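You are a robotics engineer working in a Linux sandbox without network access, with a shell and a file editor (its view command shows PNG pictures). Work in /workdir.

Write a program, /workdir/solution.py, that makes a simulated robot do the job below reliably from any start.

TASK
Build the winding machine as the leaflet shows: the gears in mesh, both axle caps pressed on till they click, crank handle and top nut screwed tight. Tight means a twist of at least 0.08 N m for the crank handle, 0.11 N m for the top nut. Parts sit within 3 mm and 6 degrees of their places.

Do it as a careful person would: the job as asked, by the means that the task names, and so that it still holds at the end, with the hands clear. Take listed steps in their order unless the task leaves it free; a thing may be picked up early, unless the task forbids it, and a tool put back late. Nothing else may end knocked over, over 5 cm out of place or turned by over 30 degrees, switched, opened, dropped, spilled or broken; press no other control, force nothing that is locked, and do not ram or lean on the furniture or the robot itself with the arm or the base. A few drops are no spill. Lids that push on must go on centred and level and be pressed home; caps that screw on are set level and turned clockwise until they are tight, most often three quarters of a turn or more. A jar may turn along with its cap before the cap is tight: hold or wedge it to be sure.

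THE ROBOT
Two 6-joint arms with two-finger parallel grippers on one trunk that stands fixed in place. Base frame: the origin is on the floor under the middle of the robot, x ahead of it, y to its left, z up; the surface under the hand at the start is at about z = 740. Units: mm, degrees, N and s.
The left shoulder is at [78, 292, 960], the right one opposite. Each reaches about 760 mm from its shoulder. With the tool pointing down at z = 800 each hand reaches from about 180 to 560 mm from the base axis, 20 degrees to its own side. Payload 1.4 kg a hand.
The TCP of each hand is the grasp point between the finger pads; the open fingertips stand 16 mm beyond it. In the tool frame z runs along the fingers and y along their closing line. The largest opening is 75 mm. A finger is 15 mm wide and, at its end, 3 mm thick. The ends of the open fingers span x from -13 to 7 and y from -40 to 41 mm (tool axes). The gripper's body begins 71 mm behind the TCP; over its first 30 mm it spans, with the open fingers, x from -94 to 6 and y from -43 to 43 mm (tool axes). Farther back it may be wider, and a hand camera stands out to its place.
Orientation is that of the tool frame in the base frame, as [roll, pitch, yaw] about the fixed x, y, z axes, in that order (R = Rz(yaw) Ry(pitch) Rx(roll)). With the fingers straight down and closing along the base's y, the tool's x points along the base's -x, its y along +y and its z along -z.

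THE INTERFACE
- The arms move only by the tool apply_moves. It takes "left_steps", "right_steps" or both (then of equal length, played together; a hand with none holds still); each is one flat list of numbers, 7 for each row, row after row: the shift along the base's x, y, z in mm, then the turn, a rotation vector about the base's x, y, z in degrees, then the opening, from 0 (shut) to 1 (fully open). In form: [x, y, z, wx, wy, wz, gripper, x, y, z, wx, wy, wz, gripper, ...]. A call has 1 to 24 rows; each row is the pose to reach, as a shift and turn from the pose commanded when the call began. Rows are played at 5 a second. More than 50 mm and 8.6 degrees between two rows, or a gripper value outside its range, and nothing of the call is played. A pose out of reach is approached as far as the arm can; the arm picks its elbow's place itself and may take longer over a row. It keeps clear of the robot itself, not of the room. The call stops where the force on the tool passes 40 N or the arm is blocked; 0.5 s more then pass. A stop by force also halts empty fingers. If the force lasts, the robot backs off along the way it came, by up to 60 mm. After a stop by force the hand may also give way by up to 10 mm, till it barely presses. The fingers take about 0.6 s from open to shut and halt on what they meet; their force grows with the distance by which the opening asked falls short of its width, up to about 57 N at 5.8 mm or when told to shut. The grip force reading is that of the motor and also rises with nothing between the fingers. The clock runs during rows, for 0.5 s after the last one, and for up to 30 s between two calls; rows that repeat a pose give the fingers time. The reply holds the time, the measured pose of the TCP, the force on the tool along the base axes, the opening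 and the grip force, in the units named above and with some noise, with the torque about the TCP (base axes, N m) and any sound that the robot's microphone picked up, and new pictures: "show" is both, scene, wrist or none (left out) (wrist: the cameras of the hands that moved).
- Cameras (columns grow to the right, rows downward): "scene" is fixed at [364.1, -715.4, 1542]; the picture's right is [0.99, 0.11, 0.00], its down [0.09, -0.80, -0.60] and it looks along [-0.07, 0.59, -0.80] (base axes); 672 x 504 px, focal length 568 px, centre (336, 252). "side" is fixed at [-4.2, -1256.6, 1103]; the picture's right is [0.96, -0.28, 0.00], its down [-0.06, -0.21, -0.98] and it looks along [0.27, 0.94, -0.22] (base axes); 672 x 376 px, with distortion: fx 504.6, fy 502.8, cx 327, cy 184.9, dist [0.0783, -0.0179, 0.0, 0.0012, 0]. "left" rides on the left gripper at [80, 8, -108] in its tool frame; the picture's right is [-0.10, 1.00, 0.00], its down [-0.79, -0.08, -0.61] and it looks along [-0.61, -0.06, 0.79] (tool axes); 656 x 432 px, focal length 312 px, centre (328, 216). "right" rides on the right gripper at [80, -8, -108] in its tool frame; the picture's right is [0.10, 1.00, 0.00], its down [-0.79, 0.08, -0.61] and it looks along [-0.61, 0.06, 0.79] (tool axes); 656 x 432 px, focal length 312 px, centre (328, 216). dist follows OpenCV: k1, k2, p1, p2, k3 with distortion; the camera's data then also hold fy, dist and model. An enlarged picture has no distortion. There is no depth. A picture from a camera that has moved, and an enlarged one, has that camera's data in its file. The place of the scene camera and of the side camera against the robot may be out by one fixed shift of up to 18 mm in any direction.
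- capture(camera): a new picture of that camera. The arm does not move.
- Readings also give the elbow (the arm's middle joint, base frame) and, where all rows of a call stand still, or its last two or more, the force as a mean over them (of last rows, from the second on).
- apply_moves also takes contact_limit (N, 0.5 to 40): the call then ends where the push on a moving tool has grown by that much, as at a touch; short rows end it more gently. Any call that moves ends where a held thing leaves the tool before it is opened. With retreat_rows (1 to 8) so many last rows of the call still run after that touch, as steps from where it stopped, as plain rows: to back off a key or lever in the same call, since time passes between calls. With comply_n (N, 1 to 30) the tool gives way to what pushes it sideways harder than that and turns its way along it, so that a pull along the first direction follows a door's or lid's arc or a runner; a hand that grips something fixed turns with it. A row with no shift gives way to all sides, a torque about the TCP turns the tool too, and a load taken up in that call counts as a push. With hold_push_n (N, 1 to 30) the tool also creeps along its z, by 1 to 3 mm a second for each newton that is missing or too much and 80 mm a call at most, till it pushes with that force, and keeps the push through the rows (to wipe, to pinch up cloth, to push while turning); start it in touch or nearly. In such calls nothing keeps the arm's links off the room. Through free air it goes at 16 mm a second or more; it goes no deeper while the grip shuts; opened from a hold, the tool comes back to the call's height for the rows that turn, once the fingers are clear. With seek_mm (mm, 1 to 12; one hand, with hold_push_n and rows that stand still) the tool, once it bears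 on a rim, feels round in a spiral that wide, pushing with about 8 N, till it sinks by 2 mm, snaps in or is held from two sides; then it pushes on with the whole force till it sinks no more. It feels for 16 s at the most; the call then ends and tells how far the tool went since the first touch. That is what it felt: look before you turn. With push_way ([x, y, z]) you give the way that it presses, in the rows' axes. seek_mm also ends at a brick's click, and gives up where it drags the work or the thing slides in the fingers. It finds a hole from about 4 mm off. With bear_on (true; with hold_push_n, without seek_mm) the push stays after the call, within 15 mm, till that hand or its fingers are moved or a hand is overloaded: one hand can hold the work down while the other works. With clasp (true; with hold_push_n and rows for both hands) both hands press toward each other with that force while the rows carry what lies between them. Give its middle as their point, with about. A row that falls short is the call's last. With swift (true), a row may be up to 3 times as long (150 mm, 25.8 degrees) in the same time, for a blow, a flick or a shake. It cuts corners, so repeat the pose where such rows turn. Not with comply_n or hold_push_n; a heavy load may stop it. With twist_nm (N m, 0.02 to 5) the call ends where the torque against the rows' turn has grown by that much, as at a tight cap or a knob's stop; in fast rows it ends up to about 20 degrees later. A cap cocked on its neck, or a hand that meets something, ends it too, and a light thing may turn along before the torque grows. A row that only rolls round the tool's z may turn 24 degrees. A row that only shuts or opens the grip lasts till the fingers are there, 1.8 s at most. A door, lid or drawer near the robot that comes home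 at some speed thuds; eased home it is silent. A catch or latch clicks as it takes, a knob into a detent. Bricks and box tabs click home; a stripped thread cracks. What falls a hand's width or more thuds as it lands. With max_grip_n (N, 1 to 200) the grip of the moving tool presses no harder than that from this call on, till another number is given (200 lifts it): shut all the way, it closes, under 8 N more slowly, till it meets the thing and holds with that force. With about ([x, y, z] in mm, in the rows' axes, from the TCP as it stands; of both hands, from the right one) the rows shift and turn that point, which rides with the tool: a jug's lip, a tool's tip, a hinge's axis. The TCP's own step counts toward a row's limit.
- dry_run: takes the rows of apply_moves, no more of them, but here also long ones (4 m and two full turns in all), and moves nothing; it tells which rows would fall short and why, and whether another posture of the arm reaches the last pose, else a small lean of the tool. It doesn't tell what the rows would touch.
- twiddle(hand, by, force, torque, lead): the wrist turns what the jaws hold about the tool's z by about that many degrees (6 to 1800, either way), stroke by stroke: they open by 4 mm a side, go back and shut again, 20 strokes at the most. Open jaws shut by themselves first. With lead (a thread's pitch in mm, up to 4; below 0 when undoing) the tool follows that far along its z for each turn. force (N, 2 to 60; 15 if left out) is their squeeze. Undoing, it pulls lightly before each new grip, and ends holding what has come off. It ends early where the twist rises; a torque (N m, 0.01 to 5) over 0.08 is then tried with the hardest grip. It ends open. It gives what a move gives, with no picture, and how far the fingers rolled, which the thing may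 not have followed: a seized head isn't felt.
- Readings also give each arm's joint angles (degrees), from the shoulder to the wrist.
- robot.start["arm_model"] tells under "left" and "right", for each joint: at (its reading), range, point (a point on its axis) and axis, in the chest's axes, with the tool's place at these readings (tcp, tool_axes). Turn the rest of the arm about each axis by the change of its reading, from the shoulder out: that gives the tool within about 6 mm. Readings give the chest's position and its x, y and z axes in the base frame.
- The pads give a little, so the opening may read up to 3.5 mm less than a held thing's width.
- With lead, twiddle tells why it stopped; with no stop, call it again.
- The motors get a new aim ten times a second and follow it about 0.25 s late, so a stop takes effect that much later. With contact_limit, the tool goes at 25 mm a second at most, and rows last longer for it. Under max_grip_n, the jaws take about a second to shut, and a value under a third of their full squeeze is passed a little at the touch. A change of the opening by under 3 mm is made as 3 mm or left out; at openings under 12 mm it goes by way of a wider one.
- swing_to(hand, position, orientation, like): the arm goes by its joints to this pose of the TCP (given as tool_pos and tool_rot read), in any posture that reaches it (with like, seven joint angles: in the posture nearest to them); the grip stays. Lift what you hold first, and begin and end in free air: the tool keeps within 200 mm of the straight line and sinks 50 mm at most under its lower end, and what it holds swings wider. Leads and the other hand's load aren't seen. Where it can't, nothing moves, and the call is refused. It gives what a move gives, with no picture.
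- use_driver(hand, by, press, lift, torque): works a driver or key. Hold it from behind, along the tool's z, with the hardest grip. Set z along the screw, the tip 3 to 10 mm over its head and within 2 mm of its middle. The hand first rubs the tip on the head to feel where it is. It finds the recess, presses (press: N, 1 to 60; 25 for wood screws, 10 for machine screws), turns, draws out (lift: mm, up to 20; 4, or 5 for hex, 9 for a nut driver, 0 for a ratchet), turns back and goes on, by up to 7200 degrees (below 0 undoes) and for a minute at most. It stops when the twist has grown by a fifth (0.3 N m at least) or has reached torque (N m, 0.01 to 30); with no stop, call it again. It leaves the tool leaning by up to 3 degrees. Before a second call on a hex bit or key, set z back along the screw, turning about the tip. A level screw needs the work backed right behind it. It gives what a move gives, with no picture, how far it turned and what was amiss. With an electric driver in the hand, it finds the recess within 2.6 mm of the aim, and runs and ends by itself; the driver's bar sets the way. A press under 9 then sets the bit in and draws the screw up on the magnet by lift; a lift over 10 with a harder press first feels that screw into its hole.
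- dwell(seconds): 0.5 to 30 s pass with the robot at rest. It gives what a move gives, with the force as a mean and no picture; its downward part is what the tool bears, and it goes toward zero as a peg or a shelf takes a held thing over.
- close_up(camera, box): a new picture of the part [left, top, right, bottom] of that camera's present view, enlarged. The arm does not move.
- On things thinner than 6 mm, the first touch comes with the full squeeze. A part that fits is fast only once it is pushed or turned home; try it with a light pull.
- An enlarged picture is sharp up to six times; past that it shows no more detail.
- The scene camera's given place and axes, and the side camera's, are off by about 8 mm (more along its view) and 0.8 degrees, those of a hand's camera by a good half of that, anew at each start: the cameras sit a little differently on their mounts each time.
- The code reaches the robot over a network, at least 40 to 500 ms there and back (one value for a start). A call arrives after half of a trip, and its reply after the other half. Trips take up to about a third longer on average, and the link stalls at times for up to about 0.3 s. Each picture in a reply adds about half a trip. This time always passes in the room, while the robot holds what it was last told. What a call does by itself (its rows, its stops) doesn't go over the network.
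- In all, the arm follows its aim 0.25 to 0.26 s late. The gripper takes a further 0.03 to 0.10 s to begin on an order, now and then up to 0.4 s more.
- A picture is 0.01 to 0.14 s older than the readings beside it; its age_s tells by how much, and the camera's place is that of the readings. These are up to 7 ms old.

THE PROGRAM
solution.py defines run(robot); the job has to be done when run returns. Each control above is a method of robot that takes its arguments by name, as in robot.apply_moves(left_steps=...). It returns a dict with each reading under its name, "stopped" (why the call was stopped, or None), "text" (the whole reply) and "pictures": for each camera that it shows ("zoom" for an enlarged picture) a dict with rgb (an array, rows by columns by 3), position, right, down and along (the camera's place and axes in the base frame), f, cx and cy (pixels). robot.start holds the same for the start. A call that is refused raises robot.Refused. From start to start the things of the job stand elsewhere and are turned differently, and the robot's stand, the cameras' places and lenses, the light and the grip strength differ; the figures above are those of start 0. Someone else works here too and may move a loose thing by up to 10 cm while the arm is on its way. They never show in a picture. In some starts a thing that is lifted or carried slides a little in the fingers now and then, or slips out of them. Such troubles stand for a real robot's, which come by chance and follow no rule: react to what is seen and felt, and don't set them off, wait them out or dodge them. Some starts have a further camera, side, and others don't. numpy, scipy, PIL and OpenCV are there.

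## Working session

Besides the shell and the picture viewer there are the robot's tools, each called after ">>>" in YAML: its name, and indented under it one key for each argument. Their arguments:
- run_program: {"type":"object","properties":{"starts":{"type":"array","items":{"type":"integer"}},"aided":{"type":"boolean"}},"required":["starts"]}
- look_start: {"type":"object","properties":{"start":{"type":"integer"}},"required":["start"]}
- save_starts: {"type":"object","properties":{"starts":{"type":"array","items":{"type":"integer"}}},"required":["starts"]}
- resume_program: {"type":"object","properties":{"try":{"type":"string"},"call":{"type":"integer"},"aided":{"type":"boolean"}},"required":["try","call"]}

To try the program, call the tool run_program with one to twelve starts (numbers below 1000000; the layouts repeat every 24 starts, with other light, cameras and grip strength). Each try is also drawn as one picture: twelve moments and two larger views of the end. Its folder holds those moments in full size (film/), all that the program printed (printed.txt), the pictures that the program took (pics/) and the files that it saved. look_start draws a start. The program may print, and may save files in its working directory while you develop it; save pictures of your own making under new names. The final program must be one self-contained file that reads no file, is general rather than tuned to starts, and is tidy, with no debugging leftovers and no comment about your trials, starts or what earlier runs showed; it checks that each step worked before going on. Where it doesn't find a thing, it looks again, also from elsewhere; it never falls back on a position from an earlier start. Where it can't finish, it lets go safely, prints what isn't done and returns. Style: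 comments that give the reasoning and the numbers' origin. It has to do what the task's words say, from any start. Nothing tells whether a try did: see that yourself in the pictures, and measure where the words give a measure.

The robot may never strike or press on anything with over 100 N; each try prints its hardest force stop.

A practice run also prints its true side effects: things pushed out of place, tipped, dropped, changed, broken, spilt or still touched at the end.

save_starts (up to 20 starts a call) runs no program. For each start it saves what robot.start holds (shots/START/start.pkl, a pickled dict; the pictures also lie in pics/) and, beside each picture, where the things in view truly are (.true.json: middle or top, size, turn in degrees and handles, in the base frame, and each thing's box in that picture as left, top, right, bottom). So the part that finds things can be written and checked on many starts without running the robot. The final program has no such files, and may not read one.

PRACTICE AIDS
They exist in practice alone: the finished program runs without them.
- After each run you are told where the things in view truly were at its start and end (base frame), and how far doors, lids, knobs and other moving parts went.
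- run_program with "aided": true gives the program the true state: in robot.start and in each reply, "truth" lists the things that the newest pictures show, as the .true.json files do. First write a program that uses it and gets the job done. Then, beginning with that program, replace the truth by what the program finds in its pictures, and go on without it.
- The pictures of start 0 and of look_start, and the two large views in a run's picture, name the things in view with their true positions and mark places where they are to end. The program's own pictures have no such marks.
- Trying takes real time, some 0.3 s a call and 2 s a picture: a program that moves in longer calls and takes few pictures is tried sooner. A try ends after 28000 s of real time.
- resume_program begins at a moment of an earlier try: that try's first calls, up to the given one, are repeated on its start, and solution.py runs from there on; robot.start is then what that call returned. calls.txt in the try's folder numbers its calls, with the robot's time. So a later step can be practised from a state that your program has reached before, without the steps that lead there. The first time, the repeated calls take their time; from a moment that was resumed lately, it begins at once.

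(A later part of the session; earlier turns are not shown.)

```bash
cd /workdir; cat src/a_math.py src/b_shape.py
```

```text
import cv2
import numpy as np
from scipy.spatial.transform import Rotation

UP = np.array([0.0, 0.0, 1.0])
TABLE = 740.0


class Trouble(Exception):
    """A step did not go as planned; the text says what was seen or felt."""


# ---------------------------------------------------------------- poses (4 x 4, mm and degrees)

def rot(v):
    return Rotation.from_rotvec(np.asarray(v, float), degrees=True).as_matrix()


def rvec(R):
    return Rotation.from_matrix(R).as_rotvec(degrees=True)


def unit(v):
    return np.asarray(v, float) / (np.linalg.norm(v) + 1e-12)


def pose(p=(0, 0, 0), R=np.eye(3)):
    T = np.eye(4)
    T[:3, :3], T[:3, 3] = R, p
    return T


def inv(T):
    return pose(-T[:3, :3].T @ T[:3, 3], T[:3, :3].T)


def apply(T, P):
    return np.asarray(P, float) @ T[:3, :3].T + T[:3, 3]


def spin(deg):
    return pose(R=rot([0, 0, deg]))


def raised(T, mm):
    return pose([0, 0, mm]) @ T


def heading(v):
    return float(np.degrees(np.arctan2(v[1], v[0])))


def wrap(deg, period=360.0):
    return (deg + period / 2) % period - period / 2


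def angle(a, b):
    return float(np.degrees(np.arccos(np.clip(unit(a) @ unit(b), -1, 1))))


def tip_onto(a, b):
    """The shortest turn that lays direction a onto b."""
    axis = np.cross(a, b)
    return rot(unit(axis if axis.any() else np.cross(a, [1, 0.3, 0])) * angle(a, b))


def nudge(T, x, pivot):
    """T shifted by x[:3] and turned by x[3:] about the pivot."""
    R = rot(x[3:])
    return pose(pivot - R @ pivot + x[:3], R) @ T


def gap6(T, T0, point=(0, 0, 0)):
    """The nudge that takes T0 to T, told at a point of their own frame."""
    return np.r_[apply(T, point) - apply(T0, point), rvec(T[:3, :3] @ T0[:3, :3].T)]


def between(A, B, t):
    return nudge(A, gap6(B, A) * t, A[:3, 3])


def spread(mm, deg):
    return np.diag(np.r_[np.broadcast_to(mm, 3), np.broadcast_to(deg, 3)].astype(float) ** 2)


# ---------------------------------------------------------------- the arms' geometry

SIDE = {"left": 1.0, "right": -1.0}
# Joint ranges from arm_model; the elbow is kept 25 degrees short of straight, where it loses control.
LOW = np.array([-148.0, -88, 25, -88, 2, -118])
HIGH = np.array([173.0, 118, 175, 88, 178, 118])
UPPER_ARM, FOREARM, FOREARM_BEND = 264.0, np.hypot(245, 60), np.arctan2(60, 245)


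def tool(p, yaw=0.0, lean=0.0):
    """Fingers down, closing level. Yaw 0 has the camera on the robot's side; a positive lean
    points the fingers away from the camera."""
    return pose(p, rot([0, 0, yaw]) @ rot([0, -lean, 0]) @ np.diag([-1.0, 1, -1]))


def links(hand, q):
    """The tool's pose, and a point on each joint's axis and its direction. The numbers are those
    of arm_model with all joints turned back to zero."""
    s = SIDE[hand]
    points = np.array([[60, 0, 960], [80, 0, 960], [80, 0, 1224], [20, 0, 1469], [20, 0, 1543],
                       [20, 0, 1543]]) + [0, 300 * s, 0]
    axes = np.array([[0, 0, -s], [0, 1, 0], [0, 1, 0], [0, 1, 0], [-s, 0, 0], [0, 1, 0]])
    M = np.eye(4)
    for i, R in enumerate(rot(axes * np.asarray(q)[:, None])):
        step = pose(points[i] - R @ points[i], R)
        points[i], axes[i] = apply(M, points[i]), M[:3, :3] @ axes[i]
        M = M @ step
    return M @ pose([64, 133.7 * s, 1543], np.array([[1, 0, 0], [0, 0, -s], [0, s, 0]])), points, axes


def fk(hand, q):
    return links(hand, q)[0]


def jacobian(hand, q, point):
    """Shift of a point that rides on the tool (mm) and turn (degrees) per degree of each joint."""
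    _, points, axes = links(hand, q)
    return np.vstack([np.radians(np.cross(axes, point - points)).T, axes.T])


def ik(hand, T):
    """Joint angles with the elbow up, for one pose or a stack. Out of reach, the elbow reads straight."""
    s = SIDE[hand]
    x, z = T[..., :3, 0], T[..., :3, 2]
    wrist = T[..., :3, 3] - 44 * x - 166.3 * z - [60, 300 * s, 960]
    swing = np.arctan2(wrist[..., 1], wrist[..., 0])
    out = np.stack([np.cos(swing), np.sin(swing), 0 * swing], -1)
    pitch = (np.arctan2((z * out).sum(-1), z[..., 2]) + np.pi / 4) % (2 * np.pi) - np.pi / 4
    r = (wrist * out).sum(-1) - 20 - 74 * np.sin(pitch)
    h = wrist[..., 2] - 74 * np.cos(pitch)
    bend = np.arccos(np.clip((r * r + h * h - UPPER_ARM ** 2 - FOREARM ** 2) / (2 * UPPER_ARM * FOREARM), -1, 1))
    shoulder = np.arctan2(r, h) - np.arctan2(FOREARM * np.sin(bend), UPPER_ARM + FOREARM * np.cos(bend))
    elbow = bend + FOREARM_BEND
    flap = np.arccos(np.clip(-s * (z * np.cross(UP, out)).sum(-1), -1, 1))
    x0 = np.cos(pitch)[..., None] * out - np.sin(pitch)[..., None] * UP
    roll = -s * np.arctan2((np.cross(x0, x) * z).sum(-1), (x0 * x).sum(-1))
    return np.degrees(np.stack([-s * swing, shoulder, elbow, pitch - shoulder - elbow, flap, roll], -1))


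def leeway(hand, T):
    """Degrees left to the nearest joint's end; below zero the pose is out of reach."""
    q = ik(hand, T)
    return np.minimum(q - LOW, HIGH - q).min(-1)


def hand_distance(P, gap):
    """Distance of points (tool frame) from the fingers, the rail, the motor and the camera on its
    stalk. The outline comes from the task's figures and from pictures of one hand by the other."""
    x, y, z = P[..., 0], np.abs(P[..., 1]), P[..., 2]
    back = np.interp(z, [-50, -39, -21, 1.6, 15], [-95, -66, -42, -16, -5])
    thick = np.interp(z, [-50, -40, -13, 15], [22, 17.5, 7.3, 3])

    def box(*d):
        d = np.stack(d)
        return np.linalg.norm(np.maximum(d, 0), axis=0) + np.minimum(d.max(0), 0)

    return np.minimum.reduce([
        box(np.maximum(x - 7, 0.65 * (back - x)), np.maximum(gap / 2 - y, y - gap / 2 - thick),
            np.maximum(z - 15.5, -62 - z)),
        box(np.abs(x + 44) - 51, y - 50, np.abs(z + 72) - 13),
        box(np.hypot(x + 44, y) - 29, np.abs(z + 140) - 60),
        box(np.abs(x + 82) - 13, y - 16, np.abs(z + 95) - 12),
        box(np.abs(x - 30) - 50, y - 12, np.abs(z + 118) - 5),
        np.sqrt((x - 87) ** 2 + np.maximum(y - 8, 0) ** 2 + (z + 117) ** 2) - 17])
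from a_math import *

# ---------------------------------------------------------------- solids and their visible edges


class Lathe:
    """A round solid, or a hole, from its (radius, height) profile; smooth lists rings without a crease."""

    def __init__(self, profile, at=(0, 0), hole=False, smooth=()):
        self.r, self.z = np.array(profile, float).T
        self.z = self.z + 1e-6 * np.arange(len(self.z))
        self.at, self.hole, self.smooth = np.array([*at, 0.0]), hole, smooth

    def inside(self, P, m):
        r, z = np.hypot(P[..., 0] - self.at[0], P[..., 1] - self.at[1]), P[..., 2]
        pick = np.minimum if m > 0 else np.maximum
        wall = pick(np.interp(z - m, self.z, self.r), np.interp(z + m, self.z, self.r))
        return (r < wall - m) & (z > self.z[0] + m) & (z < self.z[-1] - m)

    def edges(self, eye, step):
        for i, (r, z) in enumerate(zip(self.r, self.z)):
            if i not in self.smooth:
                a = np.linspace(0, 2 * np.pi, int(np.clip(2 * np.pi * r / step, 16, 120)), endpoint=False)
                yield np.c_[r * np.cos(a), r * np.sin(a), z + 0 * a] + self.at, np.c_[-np.sin(a), np.cos(a), 0 * a]
        e = eye - self.at
        for r, z, dr, h in zip(self.r, self.z, np.diff(self.r), np.diff(self.z)):
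            if h < max(1.4, 0.8 * step) or self.hole:
                continue
            # The outline of a cone is where the eye lies in its tangent plane.
            c = (r + dr / h * (e[2] - z)) / (np.hypot(e[0], e[1]) + 1e-6)
            if abs(c) < 0.97:
                n = int(np.clip(h / step, 1, 40))
                for a in np.arctan2(e[1], e[0]) + np.arccos(c) * np.array([1, -1]):
                    out = np.array([np.cos(a), np.sin(a), 0])
                    line = out * dr + UP * h
                    yield (self.at + out * r + UP * z + (np.arange(n)[:, None] + 0.5) / n * line,
                           np.tile(unit(line), (n, 1)))


class Prism:
    """An upright solid, or a hole, whose outline is star-shaped about its middle."""

    def __init__(self, outline, z0, z1, at=(0, 0), hole=False, rims=(0, 1), posts=True):
        self.outline, self.z, self.at = np.array(outline, float), (z0, z1), np.array([*at, 0.0])
        self.hole, self.rims, self.posts = hole, rims, posts
        t = np.linspace(0, 1, 200, endpoint=False)[None, :, None]
        p = (self.outline[:, None] * (1 - t) + np.roll(self.outline, -1, 0)[:, None] * t).reshape(-1, 2)
        self.wall = np.interp(np.linspace(-np.pi, np.pi, 5761), np.arctan2(p[:, 1], p[:, 0]), np.hypot(*p.T),
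                              period=2 * np.pi)

    def inside(self, P, m):
        x, y, z = P[..., 0] - self.at[0], P[..., 1] - self.at[1], P[..., 2]
        wall = self.wall[np.rint((np.arctan2(y, x) / np.pi + 1) * 2880).astype(int)]
        return (np.hypot(x, y) < wall - 2 * m) & (z > self.z[0] + m) & (z < self.z[1] - m)

    def edges(self, eye, step):
        d = np.roll(self.outline, -1, 0) - self.outline
        length = np.hypot(*d.T)
        n = np.clip(np.round(length / step), 1, 60).astype(int)
        i = np.repeat(np.arange(len(n)), n)
        t = (np.arange(len(i)) - np.repeat(np.cumsum(n) - n, n) + 0.5) / n[i]
        for rim in self.rims:
            yield (np.c_[self.outline[i] + t[:, None] * d[i], self.z[rim] + 0 * t] + self.at,
                   np.c_[d[i] / length[i, None], 0 * t])
        if self.posts:
            k = int(np.clip((self.z[1] - self.z[0]) / step, 1, 30))
            z = self.z[0] + (np.arange(k) + 0.5) / k * (self.z[1] - self.z[0])
            P = np.c_[np.repeat(self.outline, k, 0), np.tile(z, len(d))] + self.at
            yield P, np.tile(UP, (len(P), 1))


class Eyelet:
    """A wire ring that stands in the y-z plane."""
    hole = False

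    def __init__(self, height, radius, wire):
        self.mid, self.radius, self.wire = UP * height, radius, wire

    def inside(self, P, m):
        return np.hypot(np.hypot(P[..., 1], P[..., 2] - self.mid[2]) - self.radius, P[..., 0]) < self.wire - m

    def edges(self, eye, step):
        a = np.linspace(0, 2 * np.pi, int(np.clip(2 * np.pi * self.radius / step, 12, 60)), endpoint=False)
        P = self.mid + self.radius * np.c_[0 * a, np.cos(a), np.sin(a)]
        along = np.c_[0 * a, -np.sin(a), np.cos(a)]
        side = np.cross(along, eye - P)
        side *= self.wire / (np.linalg.norm(side, axis=1)[:, None] + 1e-9)
        yield P + side, along
        yield P - side, along


def sight_lines(P, eye, lo, hi, steps):
    """Which lines from the points to the eye cross a box, and points along them inside it."""
    d = eye - P
    with np.errstate(divide="ignore", invalid="ignore"):
        a, b = (lo - P) / d, (hi - P) / d
    t0 = np.maximum(np.nanmax(np.minimum(a, b), 1), 0)
    t1 = np.minimum(np.nanmin(np.maximum(a, b), 1), 1)
    k = t1 > t0
    return k, P[k, None] + (t0[k, None] + (t1 - t0)[k, None] * steps)[..., None] * d[k, None]


class Shape:
    def __init__(self, *solids):
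        self.solids = solids
        self.corners = np.vstack([p for s in solids for p, _ in s.edges(np.array([1e3, 0, 0]), 4)])
        self.lo, self.hi = self.corners.min(0), self.corners.max(0)
        self.mid = np.array([0, 0, (self.lo[2] + self.hi[2]) / 2])
        self.radius = np.linalg.norm(self.corners - self.mid, axis=1).max()
        self._skin = None

    def inside(self, P, m=0.12):
        out = np.all((P > self.lo - 1) & (P < self.hi + 1), -1)
        Q = P[out]
        hit = np.zeros(len(Q), bool)
        for s in self.solids:
            hit = hit & ~s.inside(Q, -m) if s.hole else hit | s.inside(Q, m)
        out[out] = hit
        return out

    def skin(self):
        """Points a few millimetres apart all over it, for telling how near the hand comes."""
        if self._skin is None:
            step = float(np.clip(self.radius / 10, 3, 7))
            grid = np.stack(np.meshgrid(*[np.linspace(a, b, int((b - a) / step) + 2) for a, b in
                                          zip(self.lo, self.hi)]), -1).reshape(-1, 3)
            grid = grid[self.inside(grid, -0.3)]
            bare = ~(self.inside(grid + UP * step) & self.inside(grid - UP * step))
            sides = [p for s in self.solids for eye in ([1e3, 0, 0], [0, 1e3, 0])
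                     for p, _ in s.edges(np.array(eye), step)]
            P = np.vstack([grid[bare]] + sides)
            self._skin = P[np.unique(np.rint(P / step * 1.5), axis=0, return_index=True)[1]]
        return self._skin

    def hides(self, P, eye):
        k, Q = sight_lines(P, eye, self.lo, self.hi, np.linspace(0.05, 1, 28) ** 1.8)
        k[k] = self.inside(Q).any(1)
        return k

    def edges(self, eye, step):
        P, V = map(np.vstack, zip(*[e for s in self.solids for e in s.edges(eye, step)]))
        seen = ~self.hides(P, eye)
        return P[seen], V[seen]


class Fingers:
    """The fingers as their own camera sees them: a chain of edges in the tool frame, for a shut hand."""
    chain = np.array([(7.18, 17.53, -40), (6.27, 7.28, -13.31), (5.78, 2.73, 14.13), (5.78, 0, 14.13),
                      (1.27, 0, 14.17), (-4.94, 0, 14.04), (-16.07, 0, 1.6), (-46.15, 0, -45)])
    mid, radius = np.zeros(3), 60.0

    def __init__(self):
        self.gap = 75.0

    def hides(self, P, eye):
        k, Q = sight_lines(P, eye, np.array([-100, -65, -85]), np.array([10, 65, 18]), np.linspace(0.01, 1, 40) ** 1.5)
        k[k] = (hand_distance(Q, self.gap) < 0.8).any(1)
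        return k

    def edges(self, eye, step):
        P, V = [], []
        for side in (1, -1):
            chain = (self.chain + [0, self.gap / 2, 0]) * [1, side, 1]
            for a, b in zip(chain, chain[1:]):
                t = np.linspace(0.12, 0.88, max(2, int(np.linalg.norm(b - a) / step)))[:, None]
                P.append(a + (b - a) * t)
                V.append(unit(b - a) + 0 * t)
        return np.vstack(P), np.vstack(V)


def rect(a, b):
    return [(a / 2, -b / 2), (a / 2, b / 2), (-a / 2, b / 2), (-a / 2, -b / 2)]


# ---------------------------------------------------------------- fitting a shape to a picture's edges

class Picture:
    def __init__(self, data):
        self.rgb, self.f = data["rgb"], data["f"]
        self.centre = np.array([data["cx"], data["cy"]]) - 0.5
        self.size = np.array(self.rgb.shape[1::-1])
        self.blurred = {}

    def pixels(self, P):
        return self.centre + self.f * P[..., :2] / np.maximum(P[..., 2:], 1)

    def shows(self, P):
        u = self.pixels(P)
        return (P[:, 2] > 30) & np.all((u > 3) & (u < self.size - 4), 1)

    def smooth(self, sigma):
        """Brightness and two colour differences; wood on green differs more in colour than in brightness."""
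        if sigma not in self.blurred:
            mix = np.array([[0.33, 0.34, 0.33], [1.5, -1.5, 0], [0.5, 0.5, -1]], np.float32)
            self.blurred[sigma] = cv2.transform(cv2.GaussianBlur(self.rgb.astype(np.float32), (0, 0), sigma), mix)
        return self.blurred[sigma]

    def edges_near(self, u, normal, reach):
        """The three strongest edges across each model edge: offsets in pixels, and contrasts."""
        sigma = 0.7 if reach < 7 else 1.2 if reach < 16 else 2.2
        n = np.ceil(1.5 * reach / sigma) + 1
        d = np.arange(-n, n + 1) * sigma / 1.5
        along, v = np.c_[normal[:, 1], -normal[:, 0]] * sigma * 2, 0
        for k in (-1, 0, 1):
            g = ((u + k * along)[:, None] + d[None, :, None] * normal[:, None]).astype(np.float32)
            v = v + cv2.remap(self.smooth(sigma), g[..., 0], g[..., 1], cv2.INTER_CUBIC,
                              borderMode=cv2.BORDER_REPLICATE) / 3
        slope = np.linalg.norm(v[:, 2:] - v[:, :-2], axis=2) / (v[..., :1].mean(1) + 15)
        a, b, c = slope[:, :-2], slope[:, 1:-1], slope[:, 2:]
        peak = np.where((b > a) & (b >= c), b, 0)
        offset = d[2:-2] + sigma / 1.5 * np.clip(0.5 * (a - c) / np.minimum(a - 2 * b + c, -1e-6), -0.5, 0.5)
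        best = np.argsort(-peak, 1)[:, :3]
        return np.take_along_axis(offset, best, 1), np.take_along_axis(peak, best, 1)


def visible_edges(shape, T, pic, others=(), spacing=7):
    """Edge points and their directions in the camera's frame; others are (shape, pose) that may hide them."""
    depth = max(60, apply(T, shape.mid)[2])
    P, V = shape.edges(inv(T)[:3, 3], max(0.7, spacing * depth / pic.f))
    P, V = apply(T, P), V @ T[:3, :3].T
    k = pic.shows(P)
    for other, where in others:
        back = inv(where)
        k[k] = ~other.hides(apply(back, P[k]), back[:3, 3])
    return P[k], V[k]


def edge_slopes(pic, P, V, pivot):
    """The edges' normals in the picture, and their pixels along these per mm and degree of a nudge."""
    t = V[:, :2] - P[:, :2] * V[:, 2:] / P[:, 2:]
    normal = np.c_[-t[:, 1], t[:, 0]] / (np.linalg.norm(t, axis=1)[:, None] + 1e-9)
    g = pic.f / P[:, 2:] * np.c_[normal, -(normal * P[:, :2]).sum(1) / P[:, 2]]
    return normal, np.c_[g, np.radians(np.cross(P - pivot, g))]


def fit(shape, T, pic, expected, cov, others=(), reaches=(6, 3, 1.5, 0.8)):
    """Refines T, a pose in the camera's frame, searching ever less far (mm) for the edges.
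    Gives the pose, the share of the edges that were found, its covariance and the edge points' count."""
    info = np.linalg.inv(cov)
    for mm in reaches:
        pivot = apply(T, shape.mid)
        P, V = visible_edges(shape, T, pic, others)
        if len(P) < 12:
            return T, 0.0, cov, len(P)
        normal, J = edge_slopes(pic, P, V, pivot)
        reach = float(np.clip(mm * pic.f / np.median(P[:, 2]), 2.5, 45))
        offset, contrast = pic.edges_near(pic.pixels(P), normal, reach)
        # A contrast of 0.035 is about twice the pictures' grain.
        trust = contrast ** 2 / (contrast ** 2 + 0.035 ** 2) * (1 + contrast / (contrast[:, :1] + 1e-9)) / 2
        x, x0 = np.zeros(6), gap6(T, expected, shape.mid)
        for narrowing in (0.7, 0.5, 0.4, 0.3, 0.25, 0.2, 0.2):
            s = max(narrowing * reach, 0.6)
            w = trust * np.exp(-0.5 * ((offset - (J @ x)[:, None]) / s) ** 2)
            w = w / (w.sum(1)[:, None] + 0.15) / (2 * s) ** 2
            H = J.T @ (J * w.sum(1)[:, None]) + info
            x = np.linalg.solve(H, J.T @ (w * offset).sum(1) - info @ x0)
        T = nudge(T, x, pivot)
    miss = (offset - (J @ x)[:, None]) / max(0.9, 0.25 * reach)
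    return T, float((trust * np.exp(-0.5 * miss ** 2)).max(1).mean()), np.linalg.inv(H), len(P)
```

```bash
cd /workdir; cat src/c_world.py src/d_arm.py
```

```text
from b_shape import *

# ---------------------------------------------------------------- what is known about arms and things


class Belief:
    """One Kalman filter over both arms' errors and the poses of all things. The arms' readings are some
    degrees off, so each sighting of a thing that stands still also calibrates the arm that saw it."""

    def __init__(self):
        self.P = np.zeros((0, 0))
        self.members = []

    def enrol(self, member, sigma):
        n, k = len(self.P), len(sigma)
        self.P = np.pad(self.P, (0, k))
        self.P[n:, n:] = np.diag(np.square(sigma))
        self.members.append(member)
        return slice(n, n + k)

    def transform(self, at, rows, noise):
        """Makes the errors at this place a linear mix of all present errors, plus new noise."""
        self.P[at] = rows @ self.P
        self.P[:, at] = self.P @ rows.T
        self.P[at, at] += noise

    def learn(self, J, prior, shift, posterior):
        """Takes in that the quantity J x, known to within prior, was found shifted and known better."""
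        gain = self.P @ J.T @ np.linalg.inv(prior)
        self.P -= gain @ (prior - posterior) @ gain.T
        self.P = (self.P + self.P.T) / 2
        step = gain @ shift
        for m in self.members:
            m.correct(step[m.at])


def carried(turn, lever):
    """How a nudge in axes turned by turn, about a pivot at -lever from a point, moves that point."""
    J = np.kron(np.eye(2), turn)
    J[:3, 3:] = np.radians(np.cross(turn.T, lever)).T
    return J


class Thing:
    """A rigid thing that rests on the table (no parent), on another thing, or in a hand."""

    def __init__(self, belief, name, shape):
        self.belief, self.name, self.shape = belief, name, shape
        self.parent, self.local, self.known = None, pose(), False
        self.at = belief.enrol(self, np.zeros(6))

    @property
    def pose(self):
        return self.local if self.parent is None else self.parent.pose @ self.local

    @property
    def mid(self):
        return apply(self.pose, self.shape.mid)

    def correct(self, step):
        self.local = nudge(self.local, step, apply(self.local, self.shape.mid))

    def slopes(self, point):
        """How all errors in the filter shift a point that rides on this thing, and turn it."""
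        if self.parent is None:
            J, frame = np.zeros((6, len(self.belief.P))), np.eye(3)
        else:
            J, frame = self.parent.slopes(point), self.parent.pose[:3, :3]
        J[:, self.at] += carried(frame, point - self.mid)
        return J

    def put(self, local, cov, parent=None):
        """Starts afresh from this pose in the parent's frame."""
        self.parent, self.local, self.known = parent, local, True
        self.belief.transform(self.at, np.zeros((6, len(self.belief.P))), cov)

    def hand_to(self, parent, cov):
        """From now on it moves with another parent; cov is how far it may shift in the change."""
        T, J = self.pose, self.slopes(self.mid)
        if parent is not None:
            J = np.kron(np.eye(2), parent.pose[:3, :3].T) @ (J - parent.slopes(self.mid))
            T = inv(parent.pose) @ T
        self.parent, self.local = parent, T
        self.belief.transform(self.at, J, cov)

    def loosen(self, cov):
        self.belief.P[self.at, self.at] += cov

    def seen_from(self, camera):
        """Its pose in the camera's frame, that pose's slopes and its covariance. The added floor is what
        edges can't tell: 0.3 % of the distance along the line of sight, a little across it."""
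        mid, T = self.mid, inv(camera.pose) @ self.pose
        J = np.kron(np.eye(2), camera.pose[:3, :3].T) @ (self.slopes(mid) - camera.slopes(mid))
        sight = apply(T, self.shape.mid)
        floor = spread(0.08, 0.08 + 3 / self.shape.radius)
        floor[:3, :3] += np.outer(sight, sight) * DEPTH_DOUBT ** 2
        return T, J, J @ self.belief.P @ J.T + floor


DEPTH_DOUBT = 0.003
from c_world import *

# ---------------------------------------------------------------- moving one arm

# A joint trails its command by its friction: degrees without load, and more per N m that it bears.
FRICTION = np.array([0.36, 0.55, 0.7, 0.85, 0.85, 0.8])
FRICTION_PER_LOAD = np.array([0, 0.14, 0.1, 0, 0, 0])
# Behind its motor a joint bends (degrees per N m) and has play (degrees to each side).
BENDING = np.array([0, 0.09, 0.16, 0.7, 0.8, 0])
PLAY = np.array([0.16, 0.08, 0.08, 0.08, 0.08, 0.08])
WANDER = np.array([0.06, 0.07, 0.07, 0.09, 0.09, 0.09])  # what this model leaves unexplained, degrees
STIFFNESS = np.radians([80, 80, 80, 10, 10, 10])  # N m per degree between command and joint


def gravity_torques(hand, q):
    """N m on each joint from upper arm, forearm, wrist and hand, taken as 0.5, 0.7, 0.35 and 0.9 kg."""
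    T, points, axes = links(hand, q)
    centres = np.array([(points[1] + points[2]) / 2, (points[2] + points[3]) / 2, points[4], apply(T, [-44, 0, -105])])
    kg = np.array([0.5, 0.7, 0.35, 0.9])
    return np.array([-0.00981 * kg[n:] @ np.cross(centres[n:] - p, UP) @ a
                     for n, p, a in zip((0, 0, 1, 2, 3, 3), points, axes)])


def camera_pose(data):
    u, _, v = np.linalg.svd(np.array([data["right"], data["down"], data["along"]]).T)
    return pose(data["position"], u @ v)


class Arm:
    def __init__(self, robot, hand, belief):
        self.robot, self.hand, self.belief = robot, hand, belief
        # Errors: six joint offsets, bendings, plays and wanders, and the shoulder's place.
        self.errors = np.r_[np.zeros(6), BENDING, PLAY, np.zeros(9)]
        self.at = belief.enrol(self, np.r_[0.7, 1.2, 1.2, 2.5, 2, 2, 0.4 * BENDING, 0.4 * PLAY, WANDER, 0, 0, 0])
        self.way, self.q, self.sounds = np.zeros(6), None, []
        # Over the table the TCP is read right to some millimetres, which ties the shoulder to the joints' errors.
        usual = tool([380, 250 * SIDE[hand], 850])
        undo = -jacobian(hand, ik(hand, usual), usual[:3, 3])[:3] @ self.error_terms(ik(hand, usual))
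        self.errors[24:] = undo @ self.errors[:24]
        belief.transform(slice(self.at.stop - 3, self.at.stop), undo @ np.eye(len(belief.P))[self.at][:24],
                         np.eye(3) * 5 ** 2)
        self.fingers = Thing(belief, "fingers", Fingers())
        self.fingers.put(pose(), spread(0, 0), self)
        self.note(robot.start)
        self.aim, self.opening, self.synced, self.held = fk(hand, self.q), 1.0, False, None
        self.mount = inv(self.reading(robot.start)) @ camera_pose(robot.start["pictures"][hand])
        self.camera = Thing(belief, "camera", Fingers())
        self.camera.put(self.mount, spread(4, 0.5), self)
        # Per joint: lag = [1, load, direction, direction * |load|] . weights, learnt from each move's end.
        self.lag = np.c_[np.zeros((6, 2)), FRICTION, FRICTION_PER_LOAD]
        self.lag_cov = np.tile(np.diag([0.1, 0.05, 0.15, 0.04]) ** 2, (6, 1, 1))
        self.kick = np.full((6, 2), 1.5)

    # -- where it is

    def reading(self, reply):
        R = Rotation.from_euler("xyz", reply[self.hand + "_tool_rot"], degrees=True).as_matrix()
        return pose(reply[self.hand + "_tool_pos"], R)

    def note(self, reply):
        """Takes the joint angles from a reply, sharpened by the tool's position, which has finer digits."""
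        q, T = np.delete(reply[self.hand + "_joint angles"], 2), self.reading(reply)
        J = jacobian(self.hand, q, T[:3, 3]) / np.array([0.1] * 3 + [0.05] * 3)[:, None]
        miss = gap6(T, fk(self.hand, q)) / np.array([0.1] * 3 + [0.05] * 3)
        self.arrive(q + np.linalg.solve(J.T @ J + np.eye(6) / 0.05 ** 2, J.T @ miss))
        self.fingers.shape.gap = self.gap = reply[self.hand + "_finger_gap"]
        self.reply = reply

    def arrive(self, q):
        """The wander of the joints is forgotten over some 25 degrees of travel."""
        moved = np.zeros(6) if self.q is None else q - self.q
        self.q, self.way = q, np.clip(self.way + moved / PLAY * (np.abs(moved) > 0.05), -1, 1)
        keep = np.exp(-np.linalg.norm(moved) / 25)
        at = slice(self.at.start + 18, self.at.start + 24)
        self.errors[18:24] *= keep
        self.belief.transform(at, keep * np.eye(len(self.belief.P))[at], np.diag((1 - keep ** 2) * WANDER ** 2))
        self.correct(0)

    def error_terms(self, q):
        return np.hstack([np.eye(6), np.diag(gravity_torques(self.hand, q)), np.diag(-self.way), np.eye(6)])

    def true_pose(self, q):
        return pose(self.errors[24:]) @ fk(self.hand, q + self.error_terms(q) @ self.errors[:24])

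    def joints_for(self, T):
        q = true = ik(self.hand, pose(-self.errors[24:]) @ T)
        for _ in range(2):
            q = true - self.error_terms(q) @ self.errors[:24]
        return q

    def correct(self, step):
        self.errors = self.errors + step
        self.pose = self.true_pose(self.q)

    def slopes(self, point):
        J, terms = np.zeros((6, len(self.belief.P))), self.error_terms(self.q)
        J[:, self.at] = np.c_[jacobian(self.hand, self.q + terms @ self.errors[:24], point) @ terms, np.eye(6, 3)]
        return J

    # -- commands

    def send(self, commands, opening=None, **options):
        """Plays joint commands, a row each; steps too long for a row are split."""
        self.opening = self.opening if opening is None else float(np.clip(opening, 0, 1))
        poses = [self.aim]
        for q in commands:
            T, last = fk(self.hand, np.clip(q, LOW - [0, 0, 5, 0, 0, 0], HIGH)), poses[-1]
            step = gap6(T, last)
            n = int(max(np.linalg.norm(step[:3]) / 48, np.linalg.norm(step[3:]) / 8.3)) + 1
            poses += [between(last, T, (i + 1) / n) for i in range(n)]
        for i in range(1, len(poses), 24):
            rows = [float(x) for T in poses[i:i + 24] for x in (*gap6(T, self.aim), self.opening)]
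            reply = self.robot.apply_moves(**{self.hand + "_steps": rows}, **options)
            self.aim = poses[i:i + 24][-1]
            self.note(reply)
            self.sounds += [line for line in reply["text"].splitlines() if "sound" in line]
            if reply["stopped"]:
                self.aim, self.synced = fk(self.hand, self.q), False
                raise Trouble(f"the {self.hand} arm was stopped: {reply['stopped']}")

    def sync(self):
        """Rows count from the commanded pose, which only swing_to sets outright. Needs free air."""
        T = fk(self.hand, np.clip(self.q, LOW + 1, HIGH - 1))
        self.note(self.robot.swing_to(
            hand=self.hand, position=T[:3, 3].tolist(),
            orientation=Rotation.from_matrix(T[:3, :3]).as_euler("xyz", degrees=True).tolist()))
        self.aim, self.synced = T, True

    def lag_terms(self, q, direction):
        load = gravity_torques(self.hand, q)
        return np.c_[np.ones(6), load, direction + 0 * load, direction * np.abs(load)]

    def command(self, q, direction=0.0):
        """The command that holds the joints at q: mid-way in their friction, or just pulling them along."""
        return q + (self.lag_terms(q, direction) * self.lag).sum(1)

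    def follow(self, path, free=True, extra=0.0, relax=True):
        """Takes the joints along the path, a row for each point, leading each by its friction."""
        direction, run, commands, last = np.zeros(6), np.zeros(6), [], self.q
        for q in path:
            direction = np.clip(direction + (q - last) / 0.15, -1, 1)
            run = np.where(run * (q - last) < 0, 0, run) + q - last
            commands.append(self.command(q, direction) + extra)
            last = q
        self.send(commands + commands[-1:] + [self.command(last) + extra] * relax)
        if free and self.synced:
            for j, terms in enumerate(self.lag_terms(last, direction)):
                miss = last[j] - self.q[j]
                if abs(run[j]) > 0.8 and abs(miss) < 1.5:
                    C = self.lag_cov[j] + np.diag([0.02, 0.003, 0.02, 0.003]) ** 2
                    gain = C @ terms / (terms @ C @ terms + 0.16 ** 2)
                    self.lag[j] += gain * miss
                    self.lag_cov[j] = C - np.outer(gain, terms @ C)

    @staticmethod
    def eased(steps):
        """Shares of a way for about this many full steps, with a slow start and a slower end."""
        n = int(np.ceil(1.4 * steps)) + 2
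        return np.sin(np.pi / 2 * np.arange(1, n + 1) / n) ** 2

    def travel(self, q, pace=45.0):
        """Straight in joint space; pace is in mm a row."""
        step = gap6(fk(self.hand, q), fk(self.hand, self.q))
        steps = max(np.linalg.norm(step[:3]), 5.5 * np.linalg.norm(step[3:])) / pace
        self.follow([self.q + t * (q - self.q) for t in self.eased(steps)])

    def line(self, T, pace=12.0, about=(0, 0, 0), **how):
        """Takes a point of the tool frame along a straight line."""
        A, B = self.pose @ pose(about), T @ pose(about)
        step = gap6(B, A)
        steps = max(np.linalg.norm(step[:3]), 3 * np.linalg.norm(step[3:])) / pace
        poses = [between(A, B, t) @ inv(pose(about)) for t in self.eased(steps)]
        self.follow([self.joints_for(P) for P in poses], **how)

    def dipped(self, T, mm, point=(0, 0, 0)):
        """T after the shoulder alone has lowered this point of the tool by mm."""
        q = self.joints_for(T)
        q[1] -= mm / jacobian(self.hand, q, apply(T, point))[2, 1]
        return self.true_pose(q)

    def dip(self, mm, point=(0, 0, 0)):
        """Lowers by the shoulder alone. The other joints stay stuck in their friction, so the aim holds."""
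        step = -np.eye(6)[1] * mm / jacobian(self.hand, self.q, apply(self.pose, point))[2, 1]
        self.follow([self.q + t * step for t in self.eased(abs(mm) / 2.5)], free=False)

    def trim(self, T, point=(0, 0, 0), tolerance=0.3, rolling=False):
        """Brings a point of the tool onto the arc along which the shoulder will take it to its place in T.
        A stuck joint jumps 0.4 degrees once it breaks loose, so the light wrist joints are given kicks of
        one row instead: beyond about 1.5 times their friction they move 0.45 degrees per degree more."""
        joints = [3, 4, 5] if rolling else [3, 4]
        for _ in range(8):
            miss, J = gap6(T, self.pose, point), jacobian(self.hand, self.q, apply(self.pose, point))
            rows = [0, 1, 2, 5] if rolling else [0, 1, 2]
            A = J[np.ix_(rows, joints + [1])]
            want = np.linalg.solve(A.T @ A + 0.02 * np.eye(len(rows)), A.T @ miss[rows])[:-1]
            off = np.abs(want) * np.maximum(np.linalg.norm(J[:3, joints], axis=0), 0.7)
            if np.linalg.norm(off) < tolerance:
                break
            if np.abs(want).max() > 0.8:
                self.follow([self.q + np.eye(6)[joints].T @ want * t for t in (0.5, 0.8, 1)])
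                continue
            active = [(j, w) for j, w, o in zip(joints, want, off) if o > 0.55 * tolerance]
            before, rest = self.q, self.command(self.q)
            friction, kick = self.command(self.q, 1.0) - rest, np.zeros(6)
            for j, w in active:
                kick[j] = np.sign(w) * (self.kick[j, int(w > 0)] * friction[j] + 0.85 * abs(w) / 0.45)
            self.send([rest, rest + kick, rest])
            for j, w in active:
                short = 0.85 * abs(w) - np.sign(w) * (self.q[j] - before[j])
                self.kick[j, int(w > 0)] += np.clip(0.8 * short / friction[j], -0.2, 0.2)

    def grip(self, gap, newtons=200.0):
        self.send([self.command(self.q)] * 3, gap / 75, max_grip_n=newtons)

    def picture(self, box=None):
        if box is None:
            data = self.robot.capture(camera=self.hand)["pictures"][self.hand]
        else:
            data = self.robot.close_up(camera=self.hand, box=[float(x) for x in box])["pictures"]["zoom"]
        self.arrive((self.q + ik(self.hand, camera_pose(data) @ inv(self.mount))) / 2)
        return Picture(data)
```

```bash
cd /workdir; cat src/e_parts.py src/f_plan.py dev/aid.py solution.py
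```

```text
from d_arm import *

# ---------------------------------------------------------------- the kit, measured in enlarged pictures


def teeth(count, root, pitch):
    """A module 3 gear's outline, a tooth on its x axis; root and pitch are half a tooth's width there."""
    r = 1.5 * count
    flank = [(np.sqrt((r - 3.75) ** 2 - root ** 2), root), (r - 1, pitch), (r + 1.2, 1.75), (r + 3, 0.75)]
    tooth = np.array([(x, -y) for x, y in flank] + flank[::-1])
    return np.vstack([tooth @ rot([0, 0, 360 * i / count])[:2, :2].T for i in range(count)])


def hub(radius, foot, top):
    return Lathe([(radius, foot), (radius, top - 1), (radius - 1, top)])


def bore(top):
    return Lathe([(4.2, 0), (4.2, top)], hole=True, smooth=[0])


DECK = 21.0
TALL_X, IDLER_X, LARGE_X, SOCKET_X = -46.0, -3.5, 75.0, -120.0


def axle(x, shoulder, top):
    return Lathe(np.array([(11, 0), (11, 2), (4, 2), (4, shoulder), (3, shoulder), (3, top - 0.8), (2.2, top)])
                 + [0, DECK], at=(x, 0))


BASE = Shape(Prism(rect(290, 130), 0.8, DECK), Prism(rect(8.6, 14.6), 0, DECK, (SOCKET_X, 0), True, [1], False),
             axle(TALL_X, 120, 129.5), axle(IDLER_X, 24, 33.5), axle(LARGE_X, 24, 33.5))
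BOARD = Shape(Prism(rect(220, 280), 0, 6, posts=False))
LARGE = Shape(Prism(teeth(36, 2.8, 2.36), 0, 10, posts=False), hub(14, 10, 22), bore(22),
              Lathe([(5.5, 9), (5.5, 10.1)], at=(40, 0), smooth=[0]))
IDLER = Shape(Prism(teeth(16, 2.14, 2.35), 0, 10, posts=False), hub(12, 10, 22), bore(22))
SPINDLE = Shape(Prism(teeth(12, 1.93, 2.32), 0, 10, posts=False), hub(13.5, 10, 40.3), Prism(rect(17.7, 17.7), 40.3, 67.7), bore(68))
PLATE = Shape(Lathe([(45, 0.8), (45, 5.4), (19.3, 5.8), (19.3, 15.3)]), Prism(rect(18.6, 18.6), 0.8, 15.3, hole=True, posts=False))
CORE = Shape(Lathe([(20.4, 1), (15.4, 58), (13.9, 60)]), bore(60))
CAP = Shape(Lathe([(9, 1), (9, 11.5), (7.56, 13.6)], smooth=[1]))
NUT = Shape(Lathe([(12.6, 0.5), (12.6, 14), (11.7, 17)], smooth=[1]))
HANDLE = Shape(Lathe([(2, 0), (2.8, 1), (2.8, 10), (9, 10), (9.2, 18), (10.2, 30), (10.5, 52), (7.5, 60)], smooth=[1, 4, 5, 6]))
GUIDE = Shape(Prism(rect(8, 14), 0, 16), Prism(rect(14, 14), 16, 88.5), Eyelet(98, 9.5, 1.5))

# Where the fingers may take a part: height on its axis, width there, and whether that is across flats.
GRIPS = {LARGE: [(21, 28, False)], IDLER: [(21, 24, False)], SPINDLE: [(62, 17.7, True), (28, 27, False)],
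         PLATE: [(16, 38.6, False)], CORE: [(48, 34, False), (32, 37, False)], CAP: [(11.5, 18, False), (7, 18, False)],
         NUT: [(12.5, 25, False), (8.5, 25, False)], HANDLE: [(46, 21, False), (38, 21, False)],
         GUIDE: [(72, 14, True), (55, 14, True)]}
from e_parts import *

# ---------------------------------------------------------------- room for the hand, grasps and ways

PAD = np.array([0, 0, 9.0])  # the point between the pads that takes a part, 6.5 mm from the fingertips
YAWS = np.arange(0, 360, 10)
OPEN = 14.0  # the fingers open this much wider than the part
PLATFORM = (165.0, 925.0)  # the robot's own platform, with a margin: nearer than this x and lower than this z


def hand_corners(gap):
    y = gap / 2
    P = [(6, y, 15.5), (-5, y, 15.5), (6, y + 3, 15.5), (-5, y + 3, 15.5), (-16, y + 4, 1.6), (-42, y + 9, -21),
         (-95, y + 22, -50), (7, y + 22, -50), (-95, 50, -85), (-75, 30, -200), (-15, 30, -200), (87, 16, -100),
         (104, 16, -117), (99, 16, -105), (87, 16, -134)]
    return np.vstack([P, np.array(P) * [1, -1, 1]])


class Scene:
    """What the hand and its load have to keep clear of, as far as it is known now."""

    def __init__(self, things, wall, skip=()):
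        things = [t for t in things if t.known and t not in skip and not isinstance(t.parent, Arm)]
        self.slabs = [(inv(t.pose), t.shape.hi[:2] + 2, DECK if t.shape is BASE else 6.0)
                      for t in things if t.shape in (BASE, BOARD)]
        skins = [(t, t.shape.skin()) for t in things if t.shape is not BOARD]
        self.points = np.vstack([apply(t.pose, P[P[:, 2] > DECK + 1] if t.shape is BASE else P) for t, P in skins]
                                + [np.zeros((1, 3))])
        self.wall = wall

    def ground(self, P):
        z = np.full(P.shape[:-1], TABLE)
        for back, half, height in self.slabs:
            z[np.all(np.abs(apply(back, P)[..., :2]) < half, -1)] = TABLE + height
        return z

    def headroom(self, Ts, gap):
        """How far each pose keeps the hand over table, boards and base, and off leaflet and platform."""
        P = np.einsum("nij,kj->nki", Ts[:, :3, :3], hand_corners(gap)) + Ts[:, None, :3, 3]
        free = np.minimum(P[..., 2] - self.ground(P), np.maximum(P[..., 0] - PLATFORM[0], P[..., 2] - PLATFORM[1]) + 2)
        if self.wall is not None:
            free = np.minimum(free, self.wall(P))
        return free.min(1)

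    def distance(self, T, gap, load=None):
        """From the nearest thing; load is (shape, pose in the hand) and counts as its enclosing cylinder."""
        P = self.points
        P = P[(np.abs(P[:, :2] - T[:2, 3]).max(1) < 190) & (P[:, 2] > T[2, 3] - (60 if load is None else 130))]
        P = apply(inv(T), P)
        free = hand_distance(P, gap).min(initial=40.0)
        if load is not None:
            shape, local = load
            P, low = apply(inv(local), P), apply(T @ local, shape.corners[::5])
            out = np.c_[np.hypot(P[:, 0], P[:, 1]) - shape.hi[:2].max(), np.abs(P[:, 2] - shape.mid[2]) - shape.mid[2]]
            free = min(free, out.max(1).min(initial=40.0), (low[:, 2] - self.ground(low)).min())
        return free


def grasp(height, yaw, lean):
    """The tool's pose in a part's frame."""
    return tool([0, 0, height], yaw, lean) @ pose(-PAD)


def best_pose(scene, hand, Ts, gap, rises, extra=0.0, limit=np.inf):
    """The cheapest of the tool poses that stays in reach and clear at each of the rises (mm straight up).
    Costs are in rough units of 'a little worse': tight room, joints near their ends, a twisted wrist."""
    room = scene.headroom(raised(Ts, min(rises)), gap)
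    joints = np.minimum(leeway(hand, raised(Ts, min(rises))), leeway(hand, raised(Ts, max(rises))))
    cost = (extra + (np.maximum(25 - joints, 0) / 10) ** 2 + (ik(hand, Ts)[:, 5] / 90) ** 2 + np.maximum(4 - room, 0)
            + np.where((joints < 5) | (room < 1.5), np.inf, 0))
    best = (limit, None)
    for i in np.argsort(cost):
        if cost[i] >= best[0]:
            break
        free = 40.0
        for mm in rises:
            free = min(free, scene.distance(raised(Ts[i], mm), gap)) if free > 2 else free
        total = cost[i] + (max(10 - free, 0) / 3.5) ** 2
        if free > 2 and total < best[0]:
            best = (total, i)
    return best if best[1] is not None else (np.inf, None)


def find_way(scene, arm, goal, gap, load=None):
    """Joint angles to pass through on the way to goal: straight if that is clear, else over a higher pose."""

    def room(q):
        T = arm.true_pose(q) if q is arm.q or q is goal else shift @ fk(arm.hand, q + bend)
        return min(scene.distance(T, gap, load), scene.headroom(T[None], gap)[0])

    def clear(a, b):
        n = int(np.linalg.norm((b - a) * [9, 8, 6, 4, 3, 2]) / 12) + 2
        for t in sorted(np.linspace(0, 1, n)[1:-1], key=lambda t: abs(t - 0.5)):
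            q = a + t * (b - a)
            # Near its ends the way may be as tight as they are; elsewhere fast moves stray by up to 15 mm.
            want = min([22.0] + [r - 3 + 0.25 * np.linalg.norm((q - end) * [9, 8, 6, 4, 3, 2]) for end, r in ends])
            if room(q) < want:
                return False
        return True

    shift, bend = pose(arm.errors[24:]), arm.error_terms(goal) @ arm.errors[:24]
    ends = [(q, room(q)) for q in (arm.q, goal)]
    if clear(arm.q, goal):
        return [goal]
    random = np.random.default_rng(0)

    def higher(q, mm):
        T = raised(fk(arm.hand, q), mm)
        return ik(arm.hand, T) if leeway(arm.hand, T) > 3 else q - [0, mm / 8, 0, 0, 0, 0]

    ways = [[higher((arm.q + goal) / 2, mm)] for mm in (40, 80, 130)]
    ways += [[higher(arm.q, mm), higher(goal, mm)] for mm in (30, 60, 100, 150, 200)]
    ways += [[higher(q, random.uniform(20, 200)) + random.normal(0, 8, 6) for q in (arm.q, goal)] for _ in range(60)]
    for way in ways:
        stops = [arm.q, *way, goal]
        if all(np.all((q > LOW + 3) & (q < HIGH - 3)) for q in way) and all(map(clear, stops, stops[1:])):
            return stops[1:]
    raise Trouble(f"there is no clear way for the {arm.hand} arm")


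def picks(scene, hand, shape, where, grip, lean, limit=np.inf):
    """Cost and tool pose (in the part's frame) of the best grasp at this lean from the part's axis."""
    height, width, flats = grip
    G = np.array([grasp(height, yaw, lean) for yaw in (YAWS[::9] if flats else YAWS)])
    own = hand_distance(apply(inv(G[0]), shape.skin()), width + OPEN).min()
    if own < 1.5:
        return np.inf, None
    # Fingers that close along a slope would reach the part one before the other, and one is low.
    slope = np.degrees(np.arcsin(np.abs((where @ G)[:, 2, 1])))
    cost, i = best_pose(scene, hand, where @ G, width + OPEN, (0, 15, 35), (slope / 15) ** 2, limit)
    return cost, None if i is None else G[i]
import sys;sys.path.insert(0,'/workdir/src')
from f_plan import *
import pickle,time
np.set_printoptions(precision=2,suppress=True,linewidth=170)
KIT={'machine base':BASE,'gear board':BOARD,'machine parts board':BOARD,'large gear':LARGE,'idler gear':IDLER,'spindle gear':SPINDLE,'yarn plate':PLATE,'winding core':CORE,'axle cap':CAP,'axle cap2':CAP,'top nut':NUT,'crank handle':HANDLE,'yarn guide':GUIDE}
def truth(r):
    d={}
    for t in r['truth']:
        n=t['name'];n=n+'2' if n in d else n;d[n]=t
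    return d
def draw(pic,items,others=()):
    im=pic.rgb[:,:,::-1].copy()
    for i,(sh,T) in enumerate(items):
        P,V=visible_edges(sh,T,pic,[x for j,x in enumerate(items) if j!=i and not isinstance(sh,Fingers)]+list(others),spacing=6)
        for u in pic.pixels(P): cv2.circle(im,tuple(np.rint(u*16).astype(int)),9,[(255,255,0),(255,0,255),(0,255,255),(255,128,0)][i%4],-1,cv2.LINE_AA,4)
    return im
class Rig:
    def __init__(s,robot):
        s.robot=robot;s.b=Belief();s.arms={h:Arm(robot,h,s.b) for h in SIDE};s.things={n:Thing(s.b,n,sh) for n,sh in KIT.items()};s.log=[];s.n=0
        for n,t in truth(robot.start).items():
            if n in KIT: s.seed(n,t)
    def seed(s,n,t):
        sh=KIT[n];c=np.array(t['centre']);R=rot([0,0,t['yaw']])
        if 'board' in n: c[2]=743
        if n=='machine base': c[2]=740+sh.mid[2]
        s.things[n].put(pose(c-R@sh.mid,R),spread((1,1,.4),(1,1,1) if t['tilt']==0 else (12,12,3)) if sh not in(BASE,BOARD) else spread((1,1,.2),(.05,.05,.6)))
    def zoom(s,arm,things,pad=6):
        C=inv(arm.camera.pose);P=np.vstack([apply(C@t.pose,t.shape.corners) if isinstance(t,Thing) else apply(C,t) for t in things]);P=P[P[:,2]>30]
        u=np.array([328,216])+311.6*P[:,:2]/P[:,2:];m=pad*311.6/P[:,2].mean()
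        lo,hi=np.maximum(u.min(0)-m,0),np.minimum(u.max(0)+m,[656,432]);k=np.clip(((hi-lo)/[656,432]).max(),1/6,1)
        half=k*np.array([328,216]);c=np.clip((lo+hi)/2,half,np.array([656,432])-half)
        return arm.picture(np.r_[c-half,c+half].clip(0,[656,432,656,432]) if k<.95 else None)
    def others(s,arm,t):
        C=inv(arm.camera.pose)
        return [(o.shape,C@o.pose) for o in [arm.fingers,*s.things.values()] if o is not t and o.known and t is not arm.fingers]
    def measure(s,arm,pic,t,tries=0,say=True):
        T0,J,S=t.seen_from(arm.camera);oth=s.others(arm,t)
        sig=np.sqrt(np.linalg.eigvalsh(S[:3,:3]).max())+np.radians(np.sqrt(np.linalg.eigvalsh(S[3:5,3:5]).max()))*t.shape.radius*.5
        reach=[r for r in (8,5,3,1.6,.8,.5) if r<max(3.1,4*sig)];starts=[T0]
        rng=np.random.default_rng(0);L=np.linalg.cholesky(S)
        starts+=[nudge(T0,L@rng.normal(size=6),apply(T0,t.shape.mid)) for _ in range(tries)]
        T,sc,C,n=max((fit(t.shape,T,pic,T0,S,oth,reach) for T in starts),key=lambda r:r[1]*min(1,r[3]/40))
        d=gap6(T,T0,t.shape.mid)
        if sc>.25: s.b.learn(J,S,d,np.linalg.inv(np.linalg.inv(S)+np.linalg.inv(np.linalg.inv(np.linalg.inv(C)-np.linalg.inv(S)+1e-6*np.eye(6))+s.floor(t,T))))
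        print(f'  {t.name[-10:]:10s} f{pic.f:.0f} sc {sc:.2f} n {n} d',d,'sig',np.sqrt(np.diag(S)))
        s.log.append(dict(name=t.name,hand=arm.hand,rgb=pic.rgb,f=pic.f,c=pic.centre,T=T,T0=T0,cam=arm.camera.pose,gap=arm.gap,tool=inv(arm.camera.local),q=arm.q,way=arm.way,held=t.parent is arm,W=t.pose,score=sc))
        return T,sc
    def floor(s,t,T): return spread(.03,.03)
    def look(s,arm,things,tries=0,box=None):
        things=[s.things[t] if isinstance(t,str) else t for t in things]
        pic=s.zoom(arm,box or things) if box!='all' else arm.picture()
        R=[(t.shape,s.measure(arm,pic,t,tries)[0]) for t in things]
        cv2.imwrite(f'd{s.n:03d}.jpg',draw(pic,R,[(arm.fingers.shape,inv(arm.camera.local))]if arm.fingers not in things else []));s.n+=1
        return pic
    def save(s): pickle.dump(s.log,open('log.pkl','wb'))
def scene(g,skip=()): return Scene(g.things.values(),None,skip)
def goto(g,a,T):
    q=a.joints_for(T)
    for w in find_way(scene(g),a,q,a.gap,(a.held.shape,a.held.local) if a.held else None): a.travel(w)
def view(g,a,c,yaw,lean,dist):
    T=tool([0,0,0],yaw,lean);C=T@a.mount;T[:3,3]=c-C[:3,3]-unit(C[:3,2]-.3*C[:3,1])*dist
    if leeway(a.hand,T)<4: return False
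    goto(g,a,T);return True
def calib(g,h):
    a=g.arms[h];s=SIDE[h];a.sync();g.look(a,[a.fingers],box='all');B=g.things['machine base'];n=12
    for yaw,lean,d in ((-30*s,0,330),(10*s,15,330),(-70*s,10,330),(-40*s,30,330)):
        if view(g,a,B.pose[:3,3]+[0,0,40],yaw,lean,d): g.look(a,[B],tries=n);n=2
def park(g,a): goto(g,a,tool([290,400*SIDE[a.hand],950],0,0))
def pick(g,a,t,lean,gi=0,force=20,G=None):
    grip=GRIPS[t.shape][gi]
    if G is None: c,G=picks(scene(g,[t]),a.hand,t.shape,t.pose,grip,lean)
    a.grip(grip[1]+OPEN+10);goto(g,a,raised(t.pose@G,45));g.look(a,[t],tries=3)
    c,G=picks(scene(g,[t]),a.hand,t.shape,t.pose,grip,lean)
    goto(g,a,raised(t.pose@G,30));g.look(a,[t]);a.grip(grip[1]+OPEN)
    a.line(a.dipped(t.pose@G,-3,PAD),pace=8);g.look(a,[t]);a.trim(t.pose@G,PAD,.6);dz=-gap6(t.pose@G,a.pose,PAD)[2]
    if abs(dz)>1.2: a.dip(dz,PAD)
    print('at grasp',gap6(a.pose,t.pose@G,PAD));a.grip(0,force);print('gap',a.gap,a.reply[a.hand+'_grasp_force'])
    t.hand_to(a,spread((.7,1.5,.5),(2,2,2)));a.held=t
    a.line(raised(a.pose,30),pace=8);g.look(a,[t],tries=2);print('in hand',gap6(t.local,inv(G),[0,0,grip[0]]))
def put(g,a,t,W):
    T=W@inv(t.local);goto(g,a,raised(T,25));a.line(raised(T,-1.5),pace=5,free=False);a.grip(min(75,a.gap+OPEN));t.hand_to(None,spread(1,2));a.held=None;a.line(raised(a.pose,40))
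import sys;sys.path.insert(0,'/workdir/dev')
from aid import *
def run(robot):
    g=Rig(robot);L,R=g.arms['left'],g.arms['right']
    try:
      calib(g,'right');park(g,R);calib(g,'left')
      for a,o,names in ((L,R,['winding core','top nut','yarn plate','yarn guide']),(R,L,['axle cap2','idler gear','spindle gear'])):
        s=SIDE[a.hand]
        for n in names:
            t=g.things[n];print('=====',n)
            park(g,o) if n==names[0] else None
            pick(g,a,t,15 if n!='axle cap2' else 25);W=raised(t.pose,-30);W=pose(W[:3,3],tip_onto(W[:3,2],UP)@W[:3,:3]);W[2,3]=746 if n!='yarn guide' else 747
            if n==names[0]:
                T=tool([330,-130*s,1010],80*s,60);goto(g,o,T)
            C=o.camera.pose;c=C[:3,3]+unit(C[:3,2]-.45*C[:3,1])*230;print(c,C[:3,2])
            for yaw,lean in ((0,15),(-80*s,75)):
                T=tool([0,0,0],yaw,lean);T[:3,3]=c-apply(T@t.local,t.shape.mid)
                if leeway(a.hand,T)<4: print('no reach');continue
                goto(g,a,T);g.look(a,[t]);pic=g.look(o,[t],tries=4);cv2.imwrite(f'u_{n[-5:]}_{lean}.png',pic.rgb[:,:,::-1])
            if n=='yarn guide': W[:2,3]=[440,380];W[2,3]=746
            put(g,a,t,W)
    finally: g.save()
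```

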